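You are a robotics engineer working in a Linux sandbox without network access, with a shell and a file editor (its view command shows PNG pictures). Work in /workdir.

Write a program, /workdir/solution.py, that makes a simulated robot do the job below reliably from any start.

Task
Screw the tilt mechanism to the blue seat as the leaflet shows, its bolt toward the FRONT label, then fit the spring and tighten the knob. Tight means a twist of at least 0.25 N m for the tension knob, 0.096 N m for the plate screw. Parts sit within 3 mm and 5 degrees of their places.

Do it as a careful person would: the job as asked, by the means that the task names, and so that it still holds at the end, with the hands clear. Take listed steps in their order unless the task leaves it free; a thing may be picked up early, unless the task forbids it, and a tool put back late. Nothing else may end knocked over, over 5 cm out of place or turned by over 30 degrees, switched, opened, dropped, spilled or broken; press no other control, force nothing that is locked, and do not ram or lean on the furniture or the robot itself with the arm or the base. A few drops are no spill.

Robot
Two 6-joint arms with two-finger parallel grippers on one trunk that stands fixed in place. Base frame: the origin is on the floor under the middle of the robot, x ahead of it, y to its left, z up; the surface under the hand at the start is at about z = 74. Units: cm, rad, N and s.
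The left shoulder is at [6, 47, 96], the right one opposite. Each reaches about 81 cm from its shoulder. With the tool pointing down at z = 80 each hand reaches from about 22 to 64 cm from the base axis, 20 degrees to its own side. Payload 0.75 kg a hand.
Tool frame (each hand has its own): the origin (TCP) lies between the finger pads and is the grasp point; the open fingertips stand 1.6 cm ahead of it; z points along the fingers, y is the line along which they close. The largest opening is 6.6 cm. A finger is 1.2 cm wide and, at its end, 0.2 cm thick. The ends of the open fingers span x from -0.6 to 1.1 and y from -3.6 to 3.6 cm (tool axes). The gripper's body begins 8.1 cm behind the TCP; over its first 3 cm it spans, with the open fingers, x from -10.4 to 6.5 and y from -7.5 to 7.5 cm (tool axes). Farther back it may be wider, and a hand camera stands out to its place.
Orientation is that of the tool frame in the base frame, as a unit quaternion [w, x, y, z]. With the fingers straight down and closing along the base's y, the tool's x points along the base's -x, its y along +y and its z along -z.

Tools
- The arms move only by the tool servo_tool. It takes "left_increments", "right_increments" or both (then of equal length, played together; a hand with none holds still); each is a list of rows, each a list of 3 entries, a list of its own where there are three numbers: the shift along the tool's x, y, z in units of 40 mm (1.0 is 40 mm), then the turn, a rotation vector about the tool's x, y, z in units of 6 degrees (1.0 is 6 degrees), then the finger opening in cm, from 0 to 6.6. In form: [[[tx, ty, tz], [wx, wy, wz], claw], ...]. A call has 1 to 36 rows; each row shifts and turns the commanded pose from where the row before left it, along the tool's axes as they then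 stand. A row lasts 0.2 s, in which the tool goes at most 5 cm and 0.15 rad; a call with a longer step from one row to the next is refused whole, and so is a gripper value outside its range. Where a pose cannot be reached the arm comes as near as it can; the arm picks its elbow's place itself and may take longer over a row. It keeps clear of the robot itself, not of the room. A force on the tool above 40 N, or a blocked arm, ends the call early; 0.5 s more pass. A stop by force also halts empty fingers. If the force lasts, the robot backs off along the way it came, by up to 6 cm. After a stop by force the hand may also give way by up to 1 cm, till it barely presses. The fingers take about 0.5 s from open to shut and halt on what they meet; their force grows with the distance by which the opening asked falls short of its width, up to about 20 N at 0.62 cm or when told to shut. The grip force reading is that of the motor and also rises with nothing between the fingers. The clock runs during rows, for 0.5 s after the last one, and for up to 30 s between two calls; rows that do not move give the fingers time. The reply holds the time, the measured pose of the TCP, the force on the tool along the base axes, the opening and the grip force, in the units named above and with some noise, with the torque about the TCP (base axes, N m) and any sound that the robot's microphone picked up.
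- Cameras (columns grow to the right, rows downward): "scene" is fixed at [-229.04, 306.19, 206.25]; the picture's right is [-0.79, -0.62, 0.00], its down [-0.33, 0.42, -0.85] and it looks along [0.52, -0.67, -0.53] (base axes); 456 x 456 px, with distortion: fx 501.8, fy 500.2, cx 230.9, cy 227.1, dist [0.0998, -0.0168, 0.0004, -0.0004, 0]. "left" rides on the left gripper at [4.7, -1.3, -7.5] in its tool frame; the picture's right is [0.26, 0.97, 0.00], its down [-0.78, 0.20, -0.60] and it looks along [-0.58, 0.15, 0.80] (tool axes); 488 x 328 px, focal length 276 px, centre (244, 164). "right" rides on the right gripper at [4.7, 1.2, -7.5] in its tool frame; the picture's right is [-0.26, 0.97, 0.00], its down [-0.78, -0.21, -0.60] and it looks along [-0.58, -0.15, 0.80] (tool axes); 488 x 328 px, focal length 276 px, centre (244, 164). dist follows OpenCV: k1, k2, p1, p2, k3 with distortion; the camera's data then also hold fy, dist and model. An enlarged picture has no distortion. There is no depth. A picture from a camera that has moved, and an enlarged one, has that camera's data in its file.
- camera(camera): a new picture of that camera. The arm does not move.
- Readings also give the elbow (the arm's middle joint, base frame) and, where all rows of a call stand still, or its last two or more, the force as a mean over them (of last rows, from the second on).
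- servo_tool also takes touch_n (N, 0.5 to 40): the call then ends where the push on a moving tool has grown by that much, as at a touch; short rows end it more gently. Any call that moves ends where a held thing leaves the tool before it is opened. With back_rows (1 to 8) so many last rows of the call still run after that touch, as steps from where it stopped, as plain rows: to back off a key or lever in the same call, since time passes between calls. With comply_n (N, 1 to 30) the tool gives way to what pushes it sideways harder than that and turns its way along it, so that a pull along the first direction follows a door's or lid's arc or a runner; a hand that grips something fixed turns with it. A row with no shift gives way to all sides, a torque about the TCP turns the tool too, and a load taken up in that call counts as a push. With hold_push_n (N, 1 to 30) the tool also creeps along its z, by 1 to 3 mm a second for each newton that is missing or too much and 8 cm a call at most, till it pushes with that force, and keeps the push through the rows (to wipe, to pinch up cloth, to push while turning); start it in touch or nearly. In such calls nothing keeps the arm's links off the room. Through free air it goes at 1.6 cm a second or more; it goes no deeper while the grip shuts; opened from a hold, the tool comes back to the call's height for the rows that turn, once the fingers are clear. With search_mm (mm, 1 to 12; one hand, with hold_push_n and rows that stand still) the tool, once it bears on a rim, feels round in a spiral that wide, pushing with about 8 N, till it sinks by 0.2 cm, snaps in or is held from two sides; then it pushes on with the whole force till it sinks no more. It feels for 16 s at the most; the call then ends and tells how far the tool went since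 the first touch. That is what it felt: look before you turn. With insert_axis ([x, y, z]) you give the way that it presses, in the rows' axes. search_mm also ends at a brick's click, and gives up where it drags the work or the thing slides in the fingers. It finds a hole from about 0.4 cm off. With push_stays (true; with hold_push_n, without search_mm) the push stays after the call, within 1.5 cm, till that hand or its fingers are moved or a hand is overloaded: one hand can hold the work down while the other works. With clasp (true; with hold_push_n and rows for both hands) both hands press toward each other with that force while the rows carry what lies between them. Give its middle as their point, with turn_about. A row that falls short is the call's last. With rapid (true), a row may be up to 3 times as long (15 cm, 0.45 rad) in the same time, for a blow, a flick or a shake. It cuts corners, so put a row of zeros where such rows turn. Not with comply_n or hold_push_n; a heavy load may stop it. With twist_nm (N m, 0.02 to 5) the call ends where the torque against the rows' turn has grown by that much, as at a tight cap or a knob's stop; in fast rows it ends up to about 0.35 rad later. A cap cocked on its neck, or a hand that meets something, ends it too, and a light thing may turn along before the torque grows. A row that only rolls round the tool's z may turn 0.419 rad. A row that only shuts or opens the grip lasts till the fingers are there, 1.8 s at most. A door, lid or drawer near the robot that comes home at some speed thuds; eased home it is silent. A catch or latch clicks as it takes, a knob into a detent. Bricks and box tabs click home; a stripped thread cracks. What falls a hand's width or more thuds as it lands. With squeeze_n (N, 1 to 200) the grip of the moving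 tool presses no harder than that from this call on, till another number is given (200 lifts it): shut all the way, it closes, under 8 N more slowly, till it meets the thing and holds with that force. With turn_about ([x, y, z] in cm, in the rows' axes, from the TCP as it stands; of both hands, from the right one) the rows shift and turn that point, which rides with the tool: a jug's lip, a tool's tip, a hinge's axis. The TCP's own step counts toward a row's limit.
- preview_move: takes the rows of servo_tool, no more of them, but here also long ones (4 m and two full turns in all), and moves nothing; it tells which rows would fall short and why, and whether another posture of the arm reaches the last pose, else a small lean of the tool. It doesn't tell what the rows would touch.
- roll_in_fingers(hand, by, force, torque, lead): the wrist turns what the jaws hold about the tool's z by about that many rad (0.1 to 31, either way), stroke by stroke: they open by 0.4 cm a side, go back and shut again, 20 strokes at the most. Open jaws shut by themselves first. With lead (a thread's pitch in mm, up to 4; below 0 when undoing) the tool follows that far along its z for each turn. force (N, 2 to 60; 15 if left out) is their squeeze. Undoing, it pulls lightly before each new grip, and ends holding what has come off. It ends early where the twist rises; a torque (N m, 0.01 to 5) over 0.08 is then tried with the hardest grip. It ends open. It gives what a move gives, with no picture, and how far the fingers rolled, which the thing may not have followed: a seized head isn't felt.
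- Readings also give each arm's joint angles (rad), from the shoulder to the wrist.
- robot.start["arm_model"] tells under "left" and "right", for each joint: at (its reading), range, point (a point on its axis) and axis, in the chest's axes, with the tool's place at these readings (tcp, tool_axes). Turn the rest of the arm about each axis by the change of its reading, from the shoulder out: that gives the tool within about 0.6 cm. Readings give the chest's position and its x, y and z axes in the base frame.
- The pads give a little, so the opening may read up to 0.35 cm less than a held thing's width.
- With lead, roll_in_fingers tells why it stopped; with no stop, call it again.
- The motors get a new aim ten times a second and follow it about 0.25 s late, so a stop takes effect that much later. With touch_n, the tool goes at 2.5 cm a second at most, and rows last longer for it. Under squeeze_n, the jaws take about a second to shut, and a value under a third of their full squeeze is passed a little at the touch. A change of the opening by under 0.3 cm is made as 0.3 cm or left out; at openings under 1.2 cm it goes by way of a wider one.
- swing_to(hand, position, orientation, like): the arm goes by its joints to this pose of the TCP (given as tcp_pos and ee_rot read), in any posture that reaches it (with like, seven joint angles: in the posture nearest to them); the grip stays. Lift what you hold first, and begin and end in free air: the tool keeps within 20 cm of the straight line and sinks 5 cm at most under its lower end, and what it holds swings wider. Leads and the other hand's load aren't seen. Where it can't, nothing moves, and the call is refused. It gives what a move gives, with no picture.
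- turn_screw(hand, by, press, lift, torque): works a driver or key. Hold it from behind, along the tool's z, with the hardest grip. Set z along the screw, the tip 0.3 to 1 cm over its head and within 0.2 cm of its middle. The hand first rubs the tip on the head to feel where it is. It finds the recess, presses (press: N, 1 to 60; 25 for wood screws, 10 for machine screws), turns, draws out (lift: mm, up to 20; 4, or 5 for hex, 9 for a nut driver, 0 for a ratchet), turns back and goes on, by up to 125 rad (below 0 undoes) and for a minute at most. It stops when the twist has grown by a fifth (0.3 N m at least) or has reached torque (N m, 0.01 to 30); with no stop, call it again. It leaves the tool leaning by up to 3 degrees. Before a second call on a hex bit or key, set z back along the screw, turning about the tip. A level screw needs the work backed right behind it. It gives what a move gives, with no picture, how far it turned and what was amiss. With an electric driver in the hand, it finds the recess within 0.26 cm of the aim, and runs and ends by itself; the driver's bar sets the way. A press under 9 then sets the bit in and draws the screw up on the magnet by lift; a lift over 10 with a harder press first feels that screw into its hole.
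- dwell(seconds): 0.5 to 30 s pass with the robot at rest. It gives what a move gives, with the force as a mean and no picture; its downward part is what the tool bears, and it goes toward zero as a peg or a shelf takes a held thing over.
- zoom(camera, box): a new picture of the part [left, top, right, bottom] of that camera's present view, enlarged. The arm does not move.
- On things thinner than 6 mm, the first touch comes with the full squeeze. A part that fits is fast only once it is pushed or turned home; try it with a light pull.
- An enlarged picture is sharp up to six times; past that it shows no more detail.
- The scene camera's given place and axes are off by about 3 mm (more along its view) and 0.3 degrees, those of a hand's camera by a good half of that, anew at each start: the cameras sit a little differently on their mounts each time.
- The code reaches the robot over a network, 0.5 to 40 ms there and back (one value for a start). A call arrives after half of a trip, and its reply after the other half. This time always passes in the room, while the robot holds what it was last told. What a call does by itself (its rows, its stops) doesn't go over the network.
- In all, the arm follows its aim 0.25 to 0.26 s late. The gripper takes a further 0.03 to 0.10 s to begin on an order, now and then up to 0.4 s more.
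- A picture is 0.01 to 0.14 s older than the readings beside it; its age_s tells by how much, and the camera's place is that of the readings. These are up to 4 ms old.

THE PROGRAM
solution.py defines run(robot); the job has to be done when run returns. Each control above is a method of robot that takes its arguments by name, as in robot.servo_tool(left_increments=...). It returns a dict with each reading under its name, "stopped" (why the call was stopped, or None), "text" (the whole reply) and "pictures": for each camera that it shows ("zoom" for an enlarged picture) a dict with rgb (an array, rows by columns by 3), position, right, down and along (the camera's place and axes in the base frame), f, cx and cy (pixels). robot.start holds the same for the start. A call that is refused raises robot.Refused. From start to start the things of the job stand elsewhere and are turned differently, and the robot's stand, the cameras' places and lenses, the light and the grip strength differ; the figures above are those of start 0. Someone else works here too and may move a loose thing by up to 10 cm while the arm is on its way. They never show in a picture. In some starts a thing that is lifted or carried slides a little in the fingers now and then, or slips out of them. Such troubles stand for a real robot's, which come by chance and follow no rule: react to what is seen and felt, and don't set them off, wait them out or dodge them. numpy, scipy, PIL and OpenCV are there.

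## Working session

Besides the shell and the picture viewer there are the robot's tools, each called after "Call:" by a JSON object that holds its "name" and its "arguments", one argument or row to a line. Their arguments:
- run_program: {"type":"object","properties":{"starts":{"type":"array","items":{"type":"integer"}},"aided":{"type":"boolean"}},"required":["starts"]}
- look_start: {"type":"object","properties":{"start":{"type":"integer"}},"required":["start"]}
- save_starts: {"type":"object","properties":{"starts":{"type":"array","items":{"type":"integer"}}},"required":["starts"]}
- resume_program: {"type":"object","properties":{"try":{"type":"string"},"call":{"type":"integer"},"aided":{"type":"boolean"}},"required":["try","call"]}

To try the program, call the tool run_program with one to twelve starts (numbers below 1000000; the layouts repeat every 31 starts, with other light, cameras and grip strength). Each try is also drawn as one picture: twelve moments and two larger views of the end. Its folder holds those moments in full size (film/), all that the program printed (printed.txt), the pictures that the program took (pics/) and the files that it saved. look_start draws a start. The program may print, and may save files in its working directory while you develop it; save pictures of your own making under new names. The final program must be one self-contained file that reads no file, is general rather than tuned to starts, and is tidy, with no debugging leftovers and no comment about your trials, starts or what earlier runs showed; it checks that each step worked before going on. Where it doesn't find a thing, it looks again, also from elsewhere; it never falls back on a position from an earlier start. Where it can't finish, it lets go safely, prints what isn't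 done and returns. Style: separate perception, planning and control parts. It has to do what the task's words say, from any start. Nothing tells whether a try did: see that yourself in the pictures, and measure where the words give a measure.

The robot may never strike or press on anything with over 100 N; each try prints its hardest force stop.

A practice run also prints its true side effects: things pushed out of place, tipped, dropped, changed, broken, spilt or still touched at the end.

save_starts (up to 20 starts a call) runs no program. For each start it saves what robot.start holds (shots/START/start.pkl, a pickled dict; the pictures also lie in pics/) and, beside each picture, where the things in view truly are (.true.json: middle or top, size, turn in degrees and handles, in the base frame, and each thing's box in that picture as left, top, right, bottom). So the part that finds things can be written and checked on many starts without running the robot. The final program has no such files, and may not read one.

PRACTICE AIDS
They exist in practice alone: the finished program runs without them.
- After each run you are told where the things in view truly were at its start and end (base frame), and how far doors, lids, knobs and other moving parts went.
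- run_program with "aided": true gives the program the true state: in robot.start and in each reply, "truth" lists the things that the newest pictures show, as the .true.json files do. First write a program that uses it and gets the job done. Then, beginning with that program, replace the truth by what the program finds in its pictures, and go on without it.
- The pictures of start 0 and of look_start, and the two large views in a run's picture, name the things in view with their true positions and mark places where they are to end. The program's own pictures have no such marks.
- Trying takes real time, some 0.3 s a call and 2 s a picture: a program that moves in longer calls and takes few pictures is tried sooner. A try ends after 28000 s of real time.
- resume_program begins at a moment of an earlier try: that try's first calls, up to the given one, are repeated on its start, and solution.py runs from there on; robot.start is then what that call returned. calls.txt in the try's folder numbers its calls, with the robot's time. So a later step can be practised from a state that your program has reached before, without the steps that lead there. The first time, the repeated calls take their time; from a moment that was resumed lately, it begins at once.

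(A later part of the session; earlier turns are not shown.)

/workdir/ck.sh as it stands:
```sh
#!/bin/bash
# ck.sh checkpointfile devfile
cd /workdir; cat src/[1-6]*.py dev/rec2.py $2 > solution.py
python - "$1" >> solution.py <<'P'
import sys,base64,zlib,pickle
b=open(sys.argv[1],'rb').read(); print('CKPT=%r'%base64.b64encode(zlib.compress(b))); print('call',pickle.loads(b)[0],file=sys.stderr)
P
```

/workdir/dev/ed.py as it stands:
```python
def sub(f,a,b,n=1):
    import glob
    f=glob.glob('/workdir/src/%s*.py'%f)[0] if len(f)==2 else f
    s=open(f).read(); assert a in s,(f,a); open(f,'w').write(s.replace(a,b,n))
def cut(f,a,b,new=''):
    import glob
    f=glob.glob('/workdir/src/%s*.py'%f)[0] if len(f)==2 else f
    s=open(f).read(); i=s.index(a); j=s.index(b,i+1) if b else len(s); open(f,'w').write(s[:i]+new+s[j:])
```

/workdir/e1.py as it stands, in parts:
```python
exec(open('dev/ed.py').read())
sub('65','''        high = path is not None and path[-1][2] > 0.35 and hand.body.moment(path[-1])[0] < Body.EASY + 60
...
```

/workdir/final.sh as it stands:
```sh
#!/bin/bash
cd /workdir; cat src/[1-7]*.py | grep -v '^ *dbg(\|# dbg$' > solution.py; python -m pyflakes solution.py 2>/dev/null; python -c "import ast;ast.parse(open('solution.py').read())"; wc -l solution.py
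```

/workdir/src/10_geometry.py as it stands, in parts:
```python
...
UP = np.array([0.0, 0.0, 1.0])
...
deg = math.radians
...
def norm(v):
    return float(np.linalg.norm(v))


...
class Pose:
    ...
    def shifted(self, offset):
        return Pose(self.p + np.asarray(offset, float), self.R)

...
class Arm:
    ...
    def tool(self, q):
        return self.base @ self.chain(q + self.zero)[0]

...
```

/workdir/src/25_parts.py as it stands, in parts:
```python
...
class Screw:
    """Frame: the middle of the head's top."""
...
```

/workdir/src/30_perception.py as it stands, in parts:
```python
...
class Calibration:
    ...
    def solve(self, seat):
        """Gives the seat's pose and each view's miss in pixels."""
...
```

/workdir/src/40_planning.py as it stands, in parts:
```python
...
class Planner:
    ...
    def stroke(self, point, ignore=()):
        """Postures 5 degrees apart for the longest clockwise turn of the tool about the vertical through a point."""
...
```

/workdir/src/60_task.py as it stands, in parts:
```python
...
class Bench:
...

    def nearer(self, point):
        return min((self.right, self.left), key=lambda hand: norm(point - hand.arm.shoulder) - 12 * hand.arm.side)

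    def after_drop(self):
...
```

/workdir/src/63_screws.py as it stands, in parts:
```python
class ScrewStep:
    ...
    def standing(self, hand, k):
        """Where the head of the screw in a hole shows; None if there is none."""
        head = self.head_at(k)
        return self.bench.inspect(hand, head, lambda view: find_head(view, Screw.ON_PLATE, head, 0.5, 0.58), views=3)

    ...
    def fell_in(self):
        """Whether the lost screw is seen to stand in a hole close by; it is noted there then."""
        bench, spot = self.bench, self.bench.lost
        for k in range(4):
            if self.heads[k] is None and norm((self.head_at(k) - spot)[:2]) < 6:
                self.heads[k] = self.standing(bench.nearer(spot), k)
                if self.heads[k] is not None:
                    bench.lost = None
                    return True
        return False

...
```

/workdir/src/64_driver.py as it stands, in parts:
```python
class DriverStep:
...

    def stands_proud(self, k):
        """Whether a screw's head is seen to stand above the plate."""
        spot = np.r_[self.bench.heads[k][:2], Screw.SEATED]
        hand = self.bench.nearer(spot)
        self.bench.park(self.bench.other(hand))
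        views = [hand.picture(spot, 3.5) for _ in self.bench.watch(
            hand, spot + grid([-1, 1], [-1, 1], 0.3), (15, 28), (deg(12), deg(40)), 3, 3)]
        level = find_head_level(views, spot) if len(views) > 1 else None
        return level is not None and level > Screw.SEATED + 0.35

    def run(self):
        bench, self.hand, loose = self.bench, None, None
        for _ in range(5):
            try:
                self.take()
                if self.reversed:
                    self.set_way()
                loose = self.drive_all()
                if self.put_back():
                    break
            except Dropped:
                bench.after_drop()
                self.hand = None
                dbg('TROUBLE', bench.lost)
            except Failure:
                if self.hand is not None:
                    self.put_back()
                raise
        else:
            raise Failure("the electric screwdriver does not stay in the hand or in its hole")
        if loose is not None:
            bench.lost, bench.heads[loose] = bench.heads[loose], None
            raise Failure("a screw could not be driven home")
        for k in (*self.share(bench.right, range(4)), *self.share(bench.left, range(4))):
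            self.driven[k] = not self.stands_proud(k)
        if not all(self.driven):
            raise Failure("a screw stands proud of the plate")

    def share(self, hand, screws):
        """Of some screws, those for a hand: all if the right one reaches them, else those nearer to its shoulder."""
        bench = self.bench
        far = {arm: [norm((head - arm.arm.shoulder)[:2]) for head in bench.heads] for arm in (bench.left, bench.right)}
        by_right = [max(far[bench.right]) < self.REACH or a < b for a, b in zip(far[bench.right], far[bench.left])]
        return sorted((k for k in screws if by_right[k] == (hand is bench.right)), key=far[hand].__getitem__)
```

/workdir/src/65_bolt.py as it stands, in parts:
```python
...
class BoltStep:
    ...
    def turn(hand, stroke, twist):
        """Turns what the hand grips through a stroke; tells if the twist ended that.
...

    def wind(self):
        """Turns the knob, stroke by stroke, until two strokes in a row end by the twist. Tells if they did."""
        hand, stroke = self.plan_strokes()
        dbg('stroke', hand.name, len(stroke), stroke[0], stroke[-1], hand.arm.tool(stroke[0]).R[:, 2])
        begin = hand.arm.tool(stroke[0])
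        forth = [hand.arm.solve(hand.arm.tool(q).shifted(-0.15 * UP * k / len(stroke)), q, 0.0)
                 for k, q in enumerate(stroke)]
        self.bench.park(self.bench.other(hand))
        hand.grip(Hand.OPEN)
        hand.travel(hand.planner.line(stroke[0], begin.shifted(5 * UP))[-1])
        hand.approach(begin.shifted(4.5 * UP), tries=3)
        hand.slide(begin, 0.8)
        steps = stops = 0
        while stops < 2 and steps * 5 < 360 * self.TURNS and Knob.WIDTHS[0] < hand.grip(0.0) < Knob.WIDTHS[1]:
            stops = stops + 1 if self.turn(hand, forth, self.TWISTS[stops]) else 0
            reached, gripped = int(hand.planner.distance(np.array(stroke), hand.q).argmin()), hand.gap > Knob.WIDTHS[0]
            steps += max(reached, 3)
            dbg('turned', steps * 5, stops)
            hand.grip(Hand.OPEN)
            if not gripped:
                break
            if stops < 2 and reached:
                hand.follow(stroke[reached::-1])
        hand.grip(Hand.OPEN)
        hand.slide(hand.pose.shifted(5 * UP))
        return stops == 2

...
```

```bash
cd /workdir && rm -rf src_bak_1000 && cp -r src src_bak_1000 && grep -n "def solve" -A22 src/*.py | head -40 && sed -n 1,75p src/10_geometry.py
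```

```text
src/10_geometry.py:247:    def solve(self, pose, near, margin=0.05):
src/10_geometry.py-248-        """The posture for a pose that lies nearest to another one, or None."""
src/10_geometry.py-249-        return min(self.postures(pose, margin), key=lambda q: norm(q - near), default=None)
src/10_geometry.py-250-
--
src/30_perception.py:273:    def solve(self, seat):
src/30_perception.py-274-        """Gives the seat's pose and each view's miss in pixels."""
src/30_perception.py-275-        size = len(Arm.SPREAD)
src/30_perception.py-276-
src/30_perception.py-277-        def misses(values):
src/30_perception.py-278-            for i, arm in enumerate(self.arms):
src/30_perception.py-279-                arm.calibrate(values[3 + i * size:3 + (i + 1) * size] * Arm.SPREAD)
src/30_perception.py-280-            holes = seat.nudged(np.array([values[0], values[1], 0, 0, 0, values[2] / 20]))(Seat.HOLES)
src/30_perception.py-281-            return [view.project(holes[which]) - pixels for view, which, pixels in self.sightings]
src/30_perception.py-282-
src/30_perception.py-283-        def residuals(values):
src/30_perception.py-284-            priors = [values[:3] / 10, values[3:] / 1.5]
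src/30_perception.py-285-            return np.concatenate([miss.ravel() / 0.25 for miss in misses(values)] + priors)
src/30_perception.py-286-
src/30_perception.py-287-        begin = np.concatenate([np.zeros(3)] + [arm.values / Arm.SPREAD for arm in self.arms])
src/30_perception.py-288-        values = least_squares(residuals, begin, loss="soft_l1", f_scale=3, max_nfev=30, ftol=1e-5).x
src/30_perception.py-289-        errors = np.array([np.abs(miss).max() for miss in misses(values)])
src/30_perception.py-290-        return seat.nudged(np.array([values[0], values[1], 0, 0, 0, values[2] / 20])), errors
src/30_perception.py-291-
src/30_perception.py-292-    @staticmethod
src/30_perception.py-293-    def telling(arm, postures, points, count):
src/30_perception.py-294-        """Of many postures, the few whose pictures of the points tell most about the arm's errors."""
src/30_perception.py-295-        values, slopes = arm.values, []
import contextlib
import itertools
import math
from collections import namedtuple

import cv2
import numpy as np
from scipy.optimize import least_squares, nnls
from scipy.spatial import ConvexHull
from scipy.spatial.transform import Rotation

# ======================================================================================
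# Geometry and arm kinematics (cm, rad)
# ======================================================================================

UP = np.array([0.0, 0.0, 1.0])
DOWN = np.diag([-1.0, 1.0, -1.0])
deg = math.radians


class Failure(Exception):
    """A step could not be done."""


def rot_x(a):
    c, s = math.cos(a), math.sin(a)
    return np.array([[1.0, 0, 0], [0, c, -s], [0, s, c]])


def rot_y(a):
    c, s = math.cos(a), math.sin(a)
    return np.array([[c, 0, s], [0, 1.0, 0], [-s, 0, c]])


def rot_z(a):
    c, s = math.cos(a), math.sin(a)
    return np.array([[c, -s, 0], [s, c, 0], [0, 0, 1.0]])


def exp_rot(v):
    return cv2.Rodrigues(np.asarray(v, float).reshape(3, 1))[0]


def log_rot(R):
    return Rotation.from_matrix(R).as_rotvec()


def nearest_rotation(M):
    u, _, vt = np.linalg.svd(M)
    return u @ vt


def unit(v):
    return np.asarray(v, float) / np.linalg.norm(v)


def norm(v):
    return float(np.linalg.norm(v))


def wrap(a, period=2 * math.pi):
    return (a + period / 2) % period - period / 2


def turn_between(a, b):
    """The shortest rotation that takes direction a to direction b."""
    a, b = unit(a), unit(b)
    axis = np.cross(a, b)
    return exp_rot(axis / max(norm(axis), 1e-12) * math.atan2(norm(axis), a @ b))


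class Pose:
    """A rigid placement: x -> R x + p."""

    def __init__(self, p=(0.0, 0.0, 0.0), R=None):
```

```bash
cd /workdir && python - <<'E'
exec(open('dev/ed.py').read())
sub('10','''class Pose:
    """A rigid placement''','''def centre_of_turn(a, b):
    """The point, level with a, about whose vertical pose a has turned into pose b; None if the turn is small."""
    R = (b.R @ a.R.T)[:2, :2]
    if R[0, 0] > math.cos(deg(40)):
        return None
    return a.p + np.r_[np.linalg.solve(np.eye(2) - R, (b.p - a.p)[:2]), 0.0]


class Pose:
    """A rigid placement''')
sub('65','''    def wind(self):
        """Turns the knob, stroke by stroke, until two strokes in a row end by the twist. Tells if they did."""
''','''    @staticmethod
    def drawing(hand, stroke, shift):
        """The postures of a stroke in whose course the tool also moves by a shift, as far as it can."""
        found = [hand.arm.solve(hand.arm.tool(q).shifted(shift * k / len(stroke)), q, 0.0)
                 for k, q in enumerate(stroke)]
        return stroke if any(q is None for q in found) else found

    def wind(self):
        """Turns the knob, stroke by stroke, until two strokes in a row end by the twist. Tells if they did.

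        The loose seat can creep under the strokes, so each one draws the knob back by a part of how far it has gone.
        """
''')
sub('65','''        begin = hand.arm.tool(stroke[0])
        forth = [hand.arm.solve(hand.arm.tool(q).shifted(-0.15 * UP * k / len(stroke)), q, 0.0)
                 for k, q in enumerate(stroke)]
''','''        begin, creep = hand.arm.tool(stroke[0]), np.zeros(3)
''')
sub('65','''            stops = stops + 1 if self.turn(hand, forth, self.TWISTS[stops]) else 0
''','''            before, forth = hand.pose, self.drawing(hand, stroke, -0.15 * UP - 0.3 * creep)
            stops = stops + 1 if self.turn(hand, forth, self.TWISTS[stops]) else 0
            if (centre := centre_of_turn(before, hand.pose)) is not None:
                creep = np.r_[np.clip((centre - begin.p)[:2], -1.0, 1.0), 0.0]
''')
sub('65',"dbg('turned', steps * 5, stops)","dbg('turned', steps * 5, stops, creep)")
sub('60','''    def nearer(self, point):
        return min((self.right, self.left), key=lambda hand: norm(point - hand.arm.shoulder) - 12 * hand.arm.side)
''','''    def nearer(self, point, favour=12.0):
        """The hand whose shoulder is nearer to a point, with some cm in favour of the right one."""
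        return min((self.right, self.left), key=lambda hand: norm(point - hand.arm.shoulder) - favour * hand.arm.side)
''')
sub('64','''    def stands_proud(self, k):
        """Whether a screw's head is seen to stand above the plate."""
        spot = np.r_[self.bench.heads[k][:2], Screw.SEATED]
        hand = self.bench.nearer(spot)
''','''    def stands_proud(self, hand, k):
        """Whether a screw's head is seen to stand above the plate."""
        spot = np.r_[self.bench.heads[k][:2], Screw.SEATED]
''')
sub('64','''        for k in (*self.share(bench.right, range(4)), *self.share(bench.left, range(4))):
            self.driven[k] = not self.stands_proud(k)
''','''        for hand, k in itertools.product((bench.right, bench.left), range(4)):
            if bench.nearer(bench.heads[k], 0.0) is hand:
                self.driven[k] = not self.stands_proud(hand, k)
''')
sub('63','self.standing(bench.nearer(spot), k)','self.standing(bench.nearer(spot, 0.0), k)')
E
grep -n "side" src/10_geometry.py | head; grep -n "def find_head_level" -A28 src/30_perception.py; grep -n "def standing" -A16 src/63_screws.py; sed -n 60,135p src/60_task.py
```

```text
131:        self.side = 1.0 if name == "right" else -1.0
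136:        s = self.side
150:        s = self.side
166:        s = self.side
219:            q = np.array([self.side * pan, lift, bend + offset,
220:                          self.side * math.atan2(k * M[1, 2], k * M[0, 2]),
222:                          self.side * math.atan2(k * M[2, 1], -k * M[2, 0])])
232:        fore = Rotation.from_euler("ZY", np.c_[self.side * path[:, 0], path[:, 1] + path[:, 2]]).as_matrix()
234:        path[:, 3] = self.side * np.arctan2(k * M[:, 1, 2], k * M[:, 0, 2])
236:        path[:, 5] = self.side * np.arctan2(k * M[:, 2, 1], -k * M[:, 2, 0])
80:def find_head_level(views, spot):
81-    """The level of a screw head's top at or above a spot, by pictures from several sides; None if none shows."""
82-    score, pose = max((search(views, Screw.ON_PLATE, spot + z * UP, 0.5, 0.03)[0] for z in np.arange(-0.2, 1.0, 0.1)),
83-                      key=lambda fit: fit[0])
84-    dbg('      level %.2f' % score, pose.p - spot)
85-    return pose.p[2] if score > 0.55 else None
86-
87-
88-def find_bolt(view, centre, half):
89-    """The middle of the bolt's end; None if it does not show."""
90-    score, pose = search([view], Mechanism.BOLT_END, centre, half, 0.02)[0]
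91-    dbg('      bolt %.2f' % score, pose.p - centre)
92-    return pose.p if score > 0.45 else None
93-
94-
95-def find_spring_on_bolt(views, spot):
96-    """The foot of the spring if it stands round the bolt at a spot, else None."""
97-    score, pose = search(views, Spring.RING, spot, 0.9, 0.06)[0] if views else (0.0, None)
98-    dbg('      ring %.2f' % score)
99-    return pose.p if score > 0.55 else None
100-
101-
102-def find_knob_on_bolt(views, spot):
103-    """The foot of the knob if it sits on the bolt near a spot, else None."""
104-    if len(views) < 2:
105-        return None
106-    guesses = [Pose(spot), search(views, Knob.EDGES, spot, 1.5, Knob.STEP, needed=0.3)[0][1]]
107-    fits = [fit_outlines(views, Knob.EDGES, guess, 0.6, "xyz", 0.3) for guess in guesses]
108-    pose, share = max(fits, key=lambda fit: fit[1])
18:    def standing(self, hand, k):
19-        """Where the head of the screw in a hole shows; None if there is none."""
20-        head = self.head_at(k)
21-        return self.bench.inspect(hand, head, lambda view: find_head(view, Screw.ON_PLATE, head, 0.5, 0.58), views=3)
22-
23-    def in_block(self, slot):
24-        """Where the head of the screw in a slot of the block shows; None if there is none."""
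25-        bench = self.bench
26-        spot = bench.places[ScrewBlock](ScrewBlock.HEADS[slot])
27-        return bench.inspect(bench.right, spot, lambda view: find_head(view, Screw.ON_WOOD, spot, 0.8, 0.7),
28-                             [ScrewBlock.NAME])
29-
30-    def fetch(self, k):
31-        """Takes a screw from the block to a hole; the block is looked for anew if none shows."""
32-        bench = self.bench
33-        if bench.inspect(bench.right, self.hole_at(k), lambda view: self.sight(view, k)) is None:
34-            self.resettle()
                centres, radii = hand.pose(hand.body.load[:, :3]), hand.body.load[:, 3]
                height = min(centre[2] - radius - self.ground(centre)[2] for centre, radius in zip(centres, radii))
                with contextlib.suppress(Failure):
                    hand.slide(hand.pose.shifted(-max(height, 0.0) * UP), 0.8)
                self.lost = hand.pose.p
            with contextlib.suppress(Failure):
                if hand.opening < Hand.OPEN:
                    hand.withdraw()
        for hand in (self.left, self.right, self.left):
            with contextlib.suppress(Failure):
                self.park(hand)

    def finish(self):
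        """Ends with the hands empty, and back where they began."""
        self.stand_down()
        for hand, q in self.starts.items():
            with contextlib.suppress(Failure):
                hand.visit(q)

    def park(self, hand):
        """Takes an empty hand out of the other one's way."""
        q = hand.arm.solve(Pose(hand.arm.shoulder + [26, -hand.arm.side * 2, 16], DOWN), np.zeros(6))
        if hand.planner.distance(q, hand.q) > 2:
            hand.travel(q)

    def make_room(self, hand, goal):
        """Parks the other hand if it is near this one's way."""
        way, other = np.linspace(hand.q, goal, 8), self.other(hand)
        if Planner.gaps(*hand.body.spheres(way), *other.body.spheres(other.q)).min() < 10:
            self.park(other)

    def watch(self, hand, points, distance, slant, times=1, views=4, ignore=()):
        """Goes from vantage to vantage until each point has been shown so many times; yields at each."""
        points, ignore = points.reshape(-1, 3), self.UNSEEN + tuple(ignore)
        if hand.opening < Hand.OPEN and not len(hand.body.load):
            hand.grip(Hand.OPEN)
        postures = [q for k in hand.planner.random.integers(len(points), size=6) for q in hand.planner.vantages(
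            (points[k] + points.mean(0)) / 2, distance, slant, 10)]
        shown = np.array([hand.planner.in_sight(q, points, ignore) for q in postures]).reshape(-1, len(points))
        wanted, eyes = np.full(len(points), times), []
        for _ in range(views):
            gains = (shown * (wanted > 0)).mean(1) / max((wanted > 0).mean(), 0.2)
            for i, q in enumerate(postures):
                sight = unit(hand.arm.camera(q).p - points.mean(0))
                likeness = max((max(0.0, 1 - norm(sight - eye) / 0.6) for eye in eyes), default=0.0)
                effort = hand.planner.distance(q, hand.q) / 500 + 0.5 * (hand.body.moment(q)[0] > Body.EASY)
                gains[i] *= (1 - 0.7 * likeness) / (1 + effort)
            if not postures or gains.max() < 0.1:
                return
            best = int(gains.argmax())
            if hand.visit(postures[best]):
                eyes.append(unit(hand.arm.camera(hand.q).p - points.mean(0)))
                wanted -= shown[best]
                yield
            shown[best] = False

    # ---- loose things

    def note(self, kind, pose):
        self.places[kind] = pose
        self.obstacles[kind.NAME] = [Box(low, high, pose) for low, high in kind.BOXES]

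    def survey(self, hand, centre, half, ignore=()):
        """Pictures that together show a square of the table or the seat."""
        region = centre + grid(np.linspace(-1, 1, 9), np.linspace(-1, 1, 9)) * np.r_[np.ones(2) * half, 0] + UP
        return [hand.picture() for _ in self.watch(hand, region, (30, 44), (0, deg(40)), 2, 7, ignore)]

    def find(self, hand, kind, centres, half):
        """Looks for a thing within half of one of some centres, from ever new places."""
        for attempt in range(3):
            views = self.survey(hand, centres[0], half + 3 * attempt, [kind.NAME])
            for centre in centres if views else ():
                pose = locate(views, kind, centre, half + 6 + 3 * attempt)
                if pose is not None:
                    old = self.places.get(kind, pose).yaw
                    yaw = old + wrap(pose.yaw - old, kind.PERIOD) if kind.PERIOD else 0.0
```

```bash
cd /workdir && ./ck.sh runs/109_start156/knob.ck dev/e44.py && python -c "import ast;ast.parse(open('solution.py').read())"
```

```text
call 1593
```

Call:
{"name": "resume_program", "arguments": {
  "try": "109_start156",
  "call": 1593
}}

```text
start 156: the program ran to its end; ended at 2323 s after 258 calls; force stops 0; side effects: none; picture: runs/114_start156/film.png
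truly, at the start (base frame, cm): blue typist seat middle [60.9, 6.3, 76.9], turned -92.0 degrees; tilt mechanism middle [54.2, 43.3, 78.9], turned -78.0 degrees; tension spring middle [52.6, -24.7, 76.0], turned -123.0 degrees; tension knob middle [51.4, -33.5, 76.4], turned -80.0 degrees; plate screw middle [41.3, -18.5, 76.2], turned -80.0 degrees; plate screw middle [41.9, -21.9, 76.2], turned -80.0 degrees; plate screw middle [42.5, -25.4, 76.2], turned -80.0 degrees; plate screw middle [43.1, -28.8, 76.2], turned -80.0 degrees; screw block middle [42.2, -23.7, 75.0], turned -80.0 degrees; cross screwdriver middle [61.9, -27.0, 84.1], turned -79.0 degrees; electric cross screwdriver middle [63.4, -35.3, 89.9], turned -79.0 degrees; way bar (green end pushed in: it drives in; red: o middle [62.9, -35.3, 84.8], slid to 0.5 (shut -0.5, open 0.5); electric cross screwdriver shaft middle [63.4, -35.2, 79.5], turned to 0.0 degrees (shut 0.0, open 360.0); tool block middle [62.7, -31.1, 77.5], turned -79.0 degrees
truly, at the end (base frame, cm): blue typist seat middle [61.1, 6.7, 76.9], turned -92.0 degrees; tilt mechanism middle [66.4, 6.5, 84.7], turned -92.0 degrees; tension knob middle [60.9, 1.2, 87.7], turned -2.0 degrees; plate screw middle [69.0, 16.9, 79.5], turned -32.0 degrees; screw block middle [42.1, -23.7, 75.0], turned -81.0 degrees; cross screwdriver middle [61.9, -27.0, 84.1], turned -79.0 degrees; electric cross screwdriver middle [63.7, -35.0, 89.9], turned -63.0 degrees; way bar (green end pushed in: it drives in; red: o middle [63.2, -35.3, 84.9], slid to 0.5 (shut -0.5, open 0.5); tool block middle [62.7, -31.1, 77.5], turned -79.0 degrees
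truly, parts that move: way bar (green end pushed in: it drives in; red: o slides from -5 (shut) to 5 (open) mm: 5 at the start, 5 to 5 on the way, 5 at the end; electric cross screwdriver shaft turns from 0 (shut) to 360 (open) degrees: 0 at the start, -11432.2 to 0 on the way, -11432.1 at the end
```

```bash
cd /workdir && grep "turned\|knob 0\|checkpoint" runs/114_start156/o.txt | awk 'NR%3==0 || /knob|check/' | cut -c1-120; grep "turned" runs/114_start156/o.txt | tail -3; grep " part " runs/114_start156/o.txt | tail -4
```

```text
#1622 turned 180 0 [-0.015 -0.116  0.   ]
#1640 turned 360 0 [-0.045  0.048  0.   ]
#1658 turned 540 0 [0.007 0.038 0.   ]
#1676 turned 720 0 [0.015 0.071 0.   ]
#1694 turned 900 0 [0.076 0.088 0.   ]
#1712 turned 1080 0 [0.104 0.097 0.   ]
#1730 turned 1260 0 [0.058 0.127 0.   ]
#1748 turned 1440 0 [0.078 0.15  0.   ]
#1766 turned 1620 0 [0.241 0.186 0.   ]
#1784 turned 1800 0 [0.253 0.277 0.   ]
#1802 turned 1980 0 [0.19  0.325 0.   ]
#1820 turned 2160 0 [0.235 0.298 0.   ]
#1845       knob 0.33 [ 0.234  0.286 -0.013]
#1846 checkpoint tight call 1846 t 2314.4 cpu 5
#1820 turned 2160 0 [0.235 0.298 0.   ]
#1825 turned 2185 1 [0.235 0.298 0.   ]
#1830 turned 2200 2 [0.235 0.298 0.   ]
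#1813    part 0 [0.06, 0.09, 0.09] [-1.5, -2.6, -0.3] 5.18
#1819    part 0 [0.24, -0.09, 0.1] [-6.5, -7.1, 0.7] 5.18
#1824    part 0 [-0.19, -0.23, -0.38] [-1.0, -0.4, 0.7] 5.18
#1829    part 0 [-0.08, -0.1, -0.16] [0.5, 1.2, -2.4] 5.29
```

```bash
cd /workdir && ./final.sh && python lint.py | sed -n '/undefined/p;/--- ast/,$p' && awk 'length>120{print FILENAME": "FNR}' solution.py && cp solution.py final_1033.py && diff final_0915.py solution.py
```

```text
3268 solution.py
--- ast
71a72,79
> def centre_of_turn(a, b):
>     """The point, level with a, about whose vertical pose a has turned into pose b; None if the turn is small."""
>     R = (b.R @ a.R.T)[:2, :2]
>     if R[0, 0] > math.cos(deg(40)):
>         return None
>     return a.p + np.r_[np.linalg.solve(np.eye(2) - R, (b.p - a.p)[:2]), 0.0]
> 
> 
1843,1844c1851,1853
<     def nearer(self, point):
<         return min((self.right, self.left), key=lambda hand: norm(point - hand.arm.shoulder) - 12 * hand.arm.side)
---
>     def nearer(self, point, favour=12.0):
>         """The hand whose shoulder is nearer to a point, with some cm in favour of the right one."""
>         return min((self.right, self.left), key=lambda hand: norm(point - hand.arm.shoulder) - favour * hand.arm.side)
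2543c2552
<                 self.heads[k] = self.standing(bench.nearer(spot), k)
---
>                 self.heads[k] = self.standing(bench.nearer(spot, 0.0), k)
2925c2934
<     def stands_proud(self, k):
---
>     def stands_proud(self, hand, k):
2928d2936
<         hand = self.bench.nearer(spot)
2957,2958c2965,2967
<         for k in (*self.share(bench.right, range(4)), *self.share(bench.left, range(4))):
<             self.driven[k] = not self.stands_proud(k)
---
>         for hand, k in itertools.product((bench.right, bench.left), range(4)):
>             if bench.nearer(bench.heads[k], 0.0) is hand:
>                 self.driven[k] = not self.stands_proud(hand, k)
3174a3184,3190
>     @staticmethod
>     def drawing(hand, stroke, shift):
>         """The postures of a stroke in whose course the tool also moves by a shift, as far as it can."""
>         found = [hand.arm.solve(hand.arm.tool(q).shifted(shift * k / len(stroke)), q, 0.0)
>                  for k, q in enumerate(stroke)]
>         return stroke if any(q is None for q in found) else found
> 
3176c3192,3195
<         """Turns the knob, stroke by stroke, until two strokes in a row end by the twist. Tells if they did."""
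---
>         """Turns the knob, stroke by stroke, until two strokes in a row end by the twist. Tells if they did.
> 
>         The loose seat can creep under the strokes, so each one draws the knob back by a part of how far it has gone.
>         """
3178,3180c3197
<         begin = hand.arm.tool(stroke[0])
<         forth = [hand.arm.solve(hand.arm.tool(q).shifted(-0.15 * UP * k / len(stroke)), q, 0.0)
<                  for k, q in enumerate(stroke)]
---
>         begin, creep = hand.arm.tool(stroke[0]), np.zeros(3)
3187a3205
>             before, forth = hand.pose, self.drawing(hand, stroke, -0.15 * UP - 0.3 * creep)
3188a3207,3208
>             if (centre := centre_of_turn(before, hand.pose)) is not None:
>                 creep = np.r_[np.clip((centre - begin.p)[:2], -1.0, 1.0), 0.0]
```

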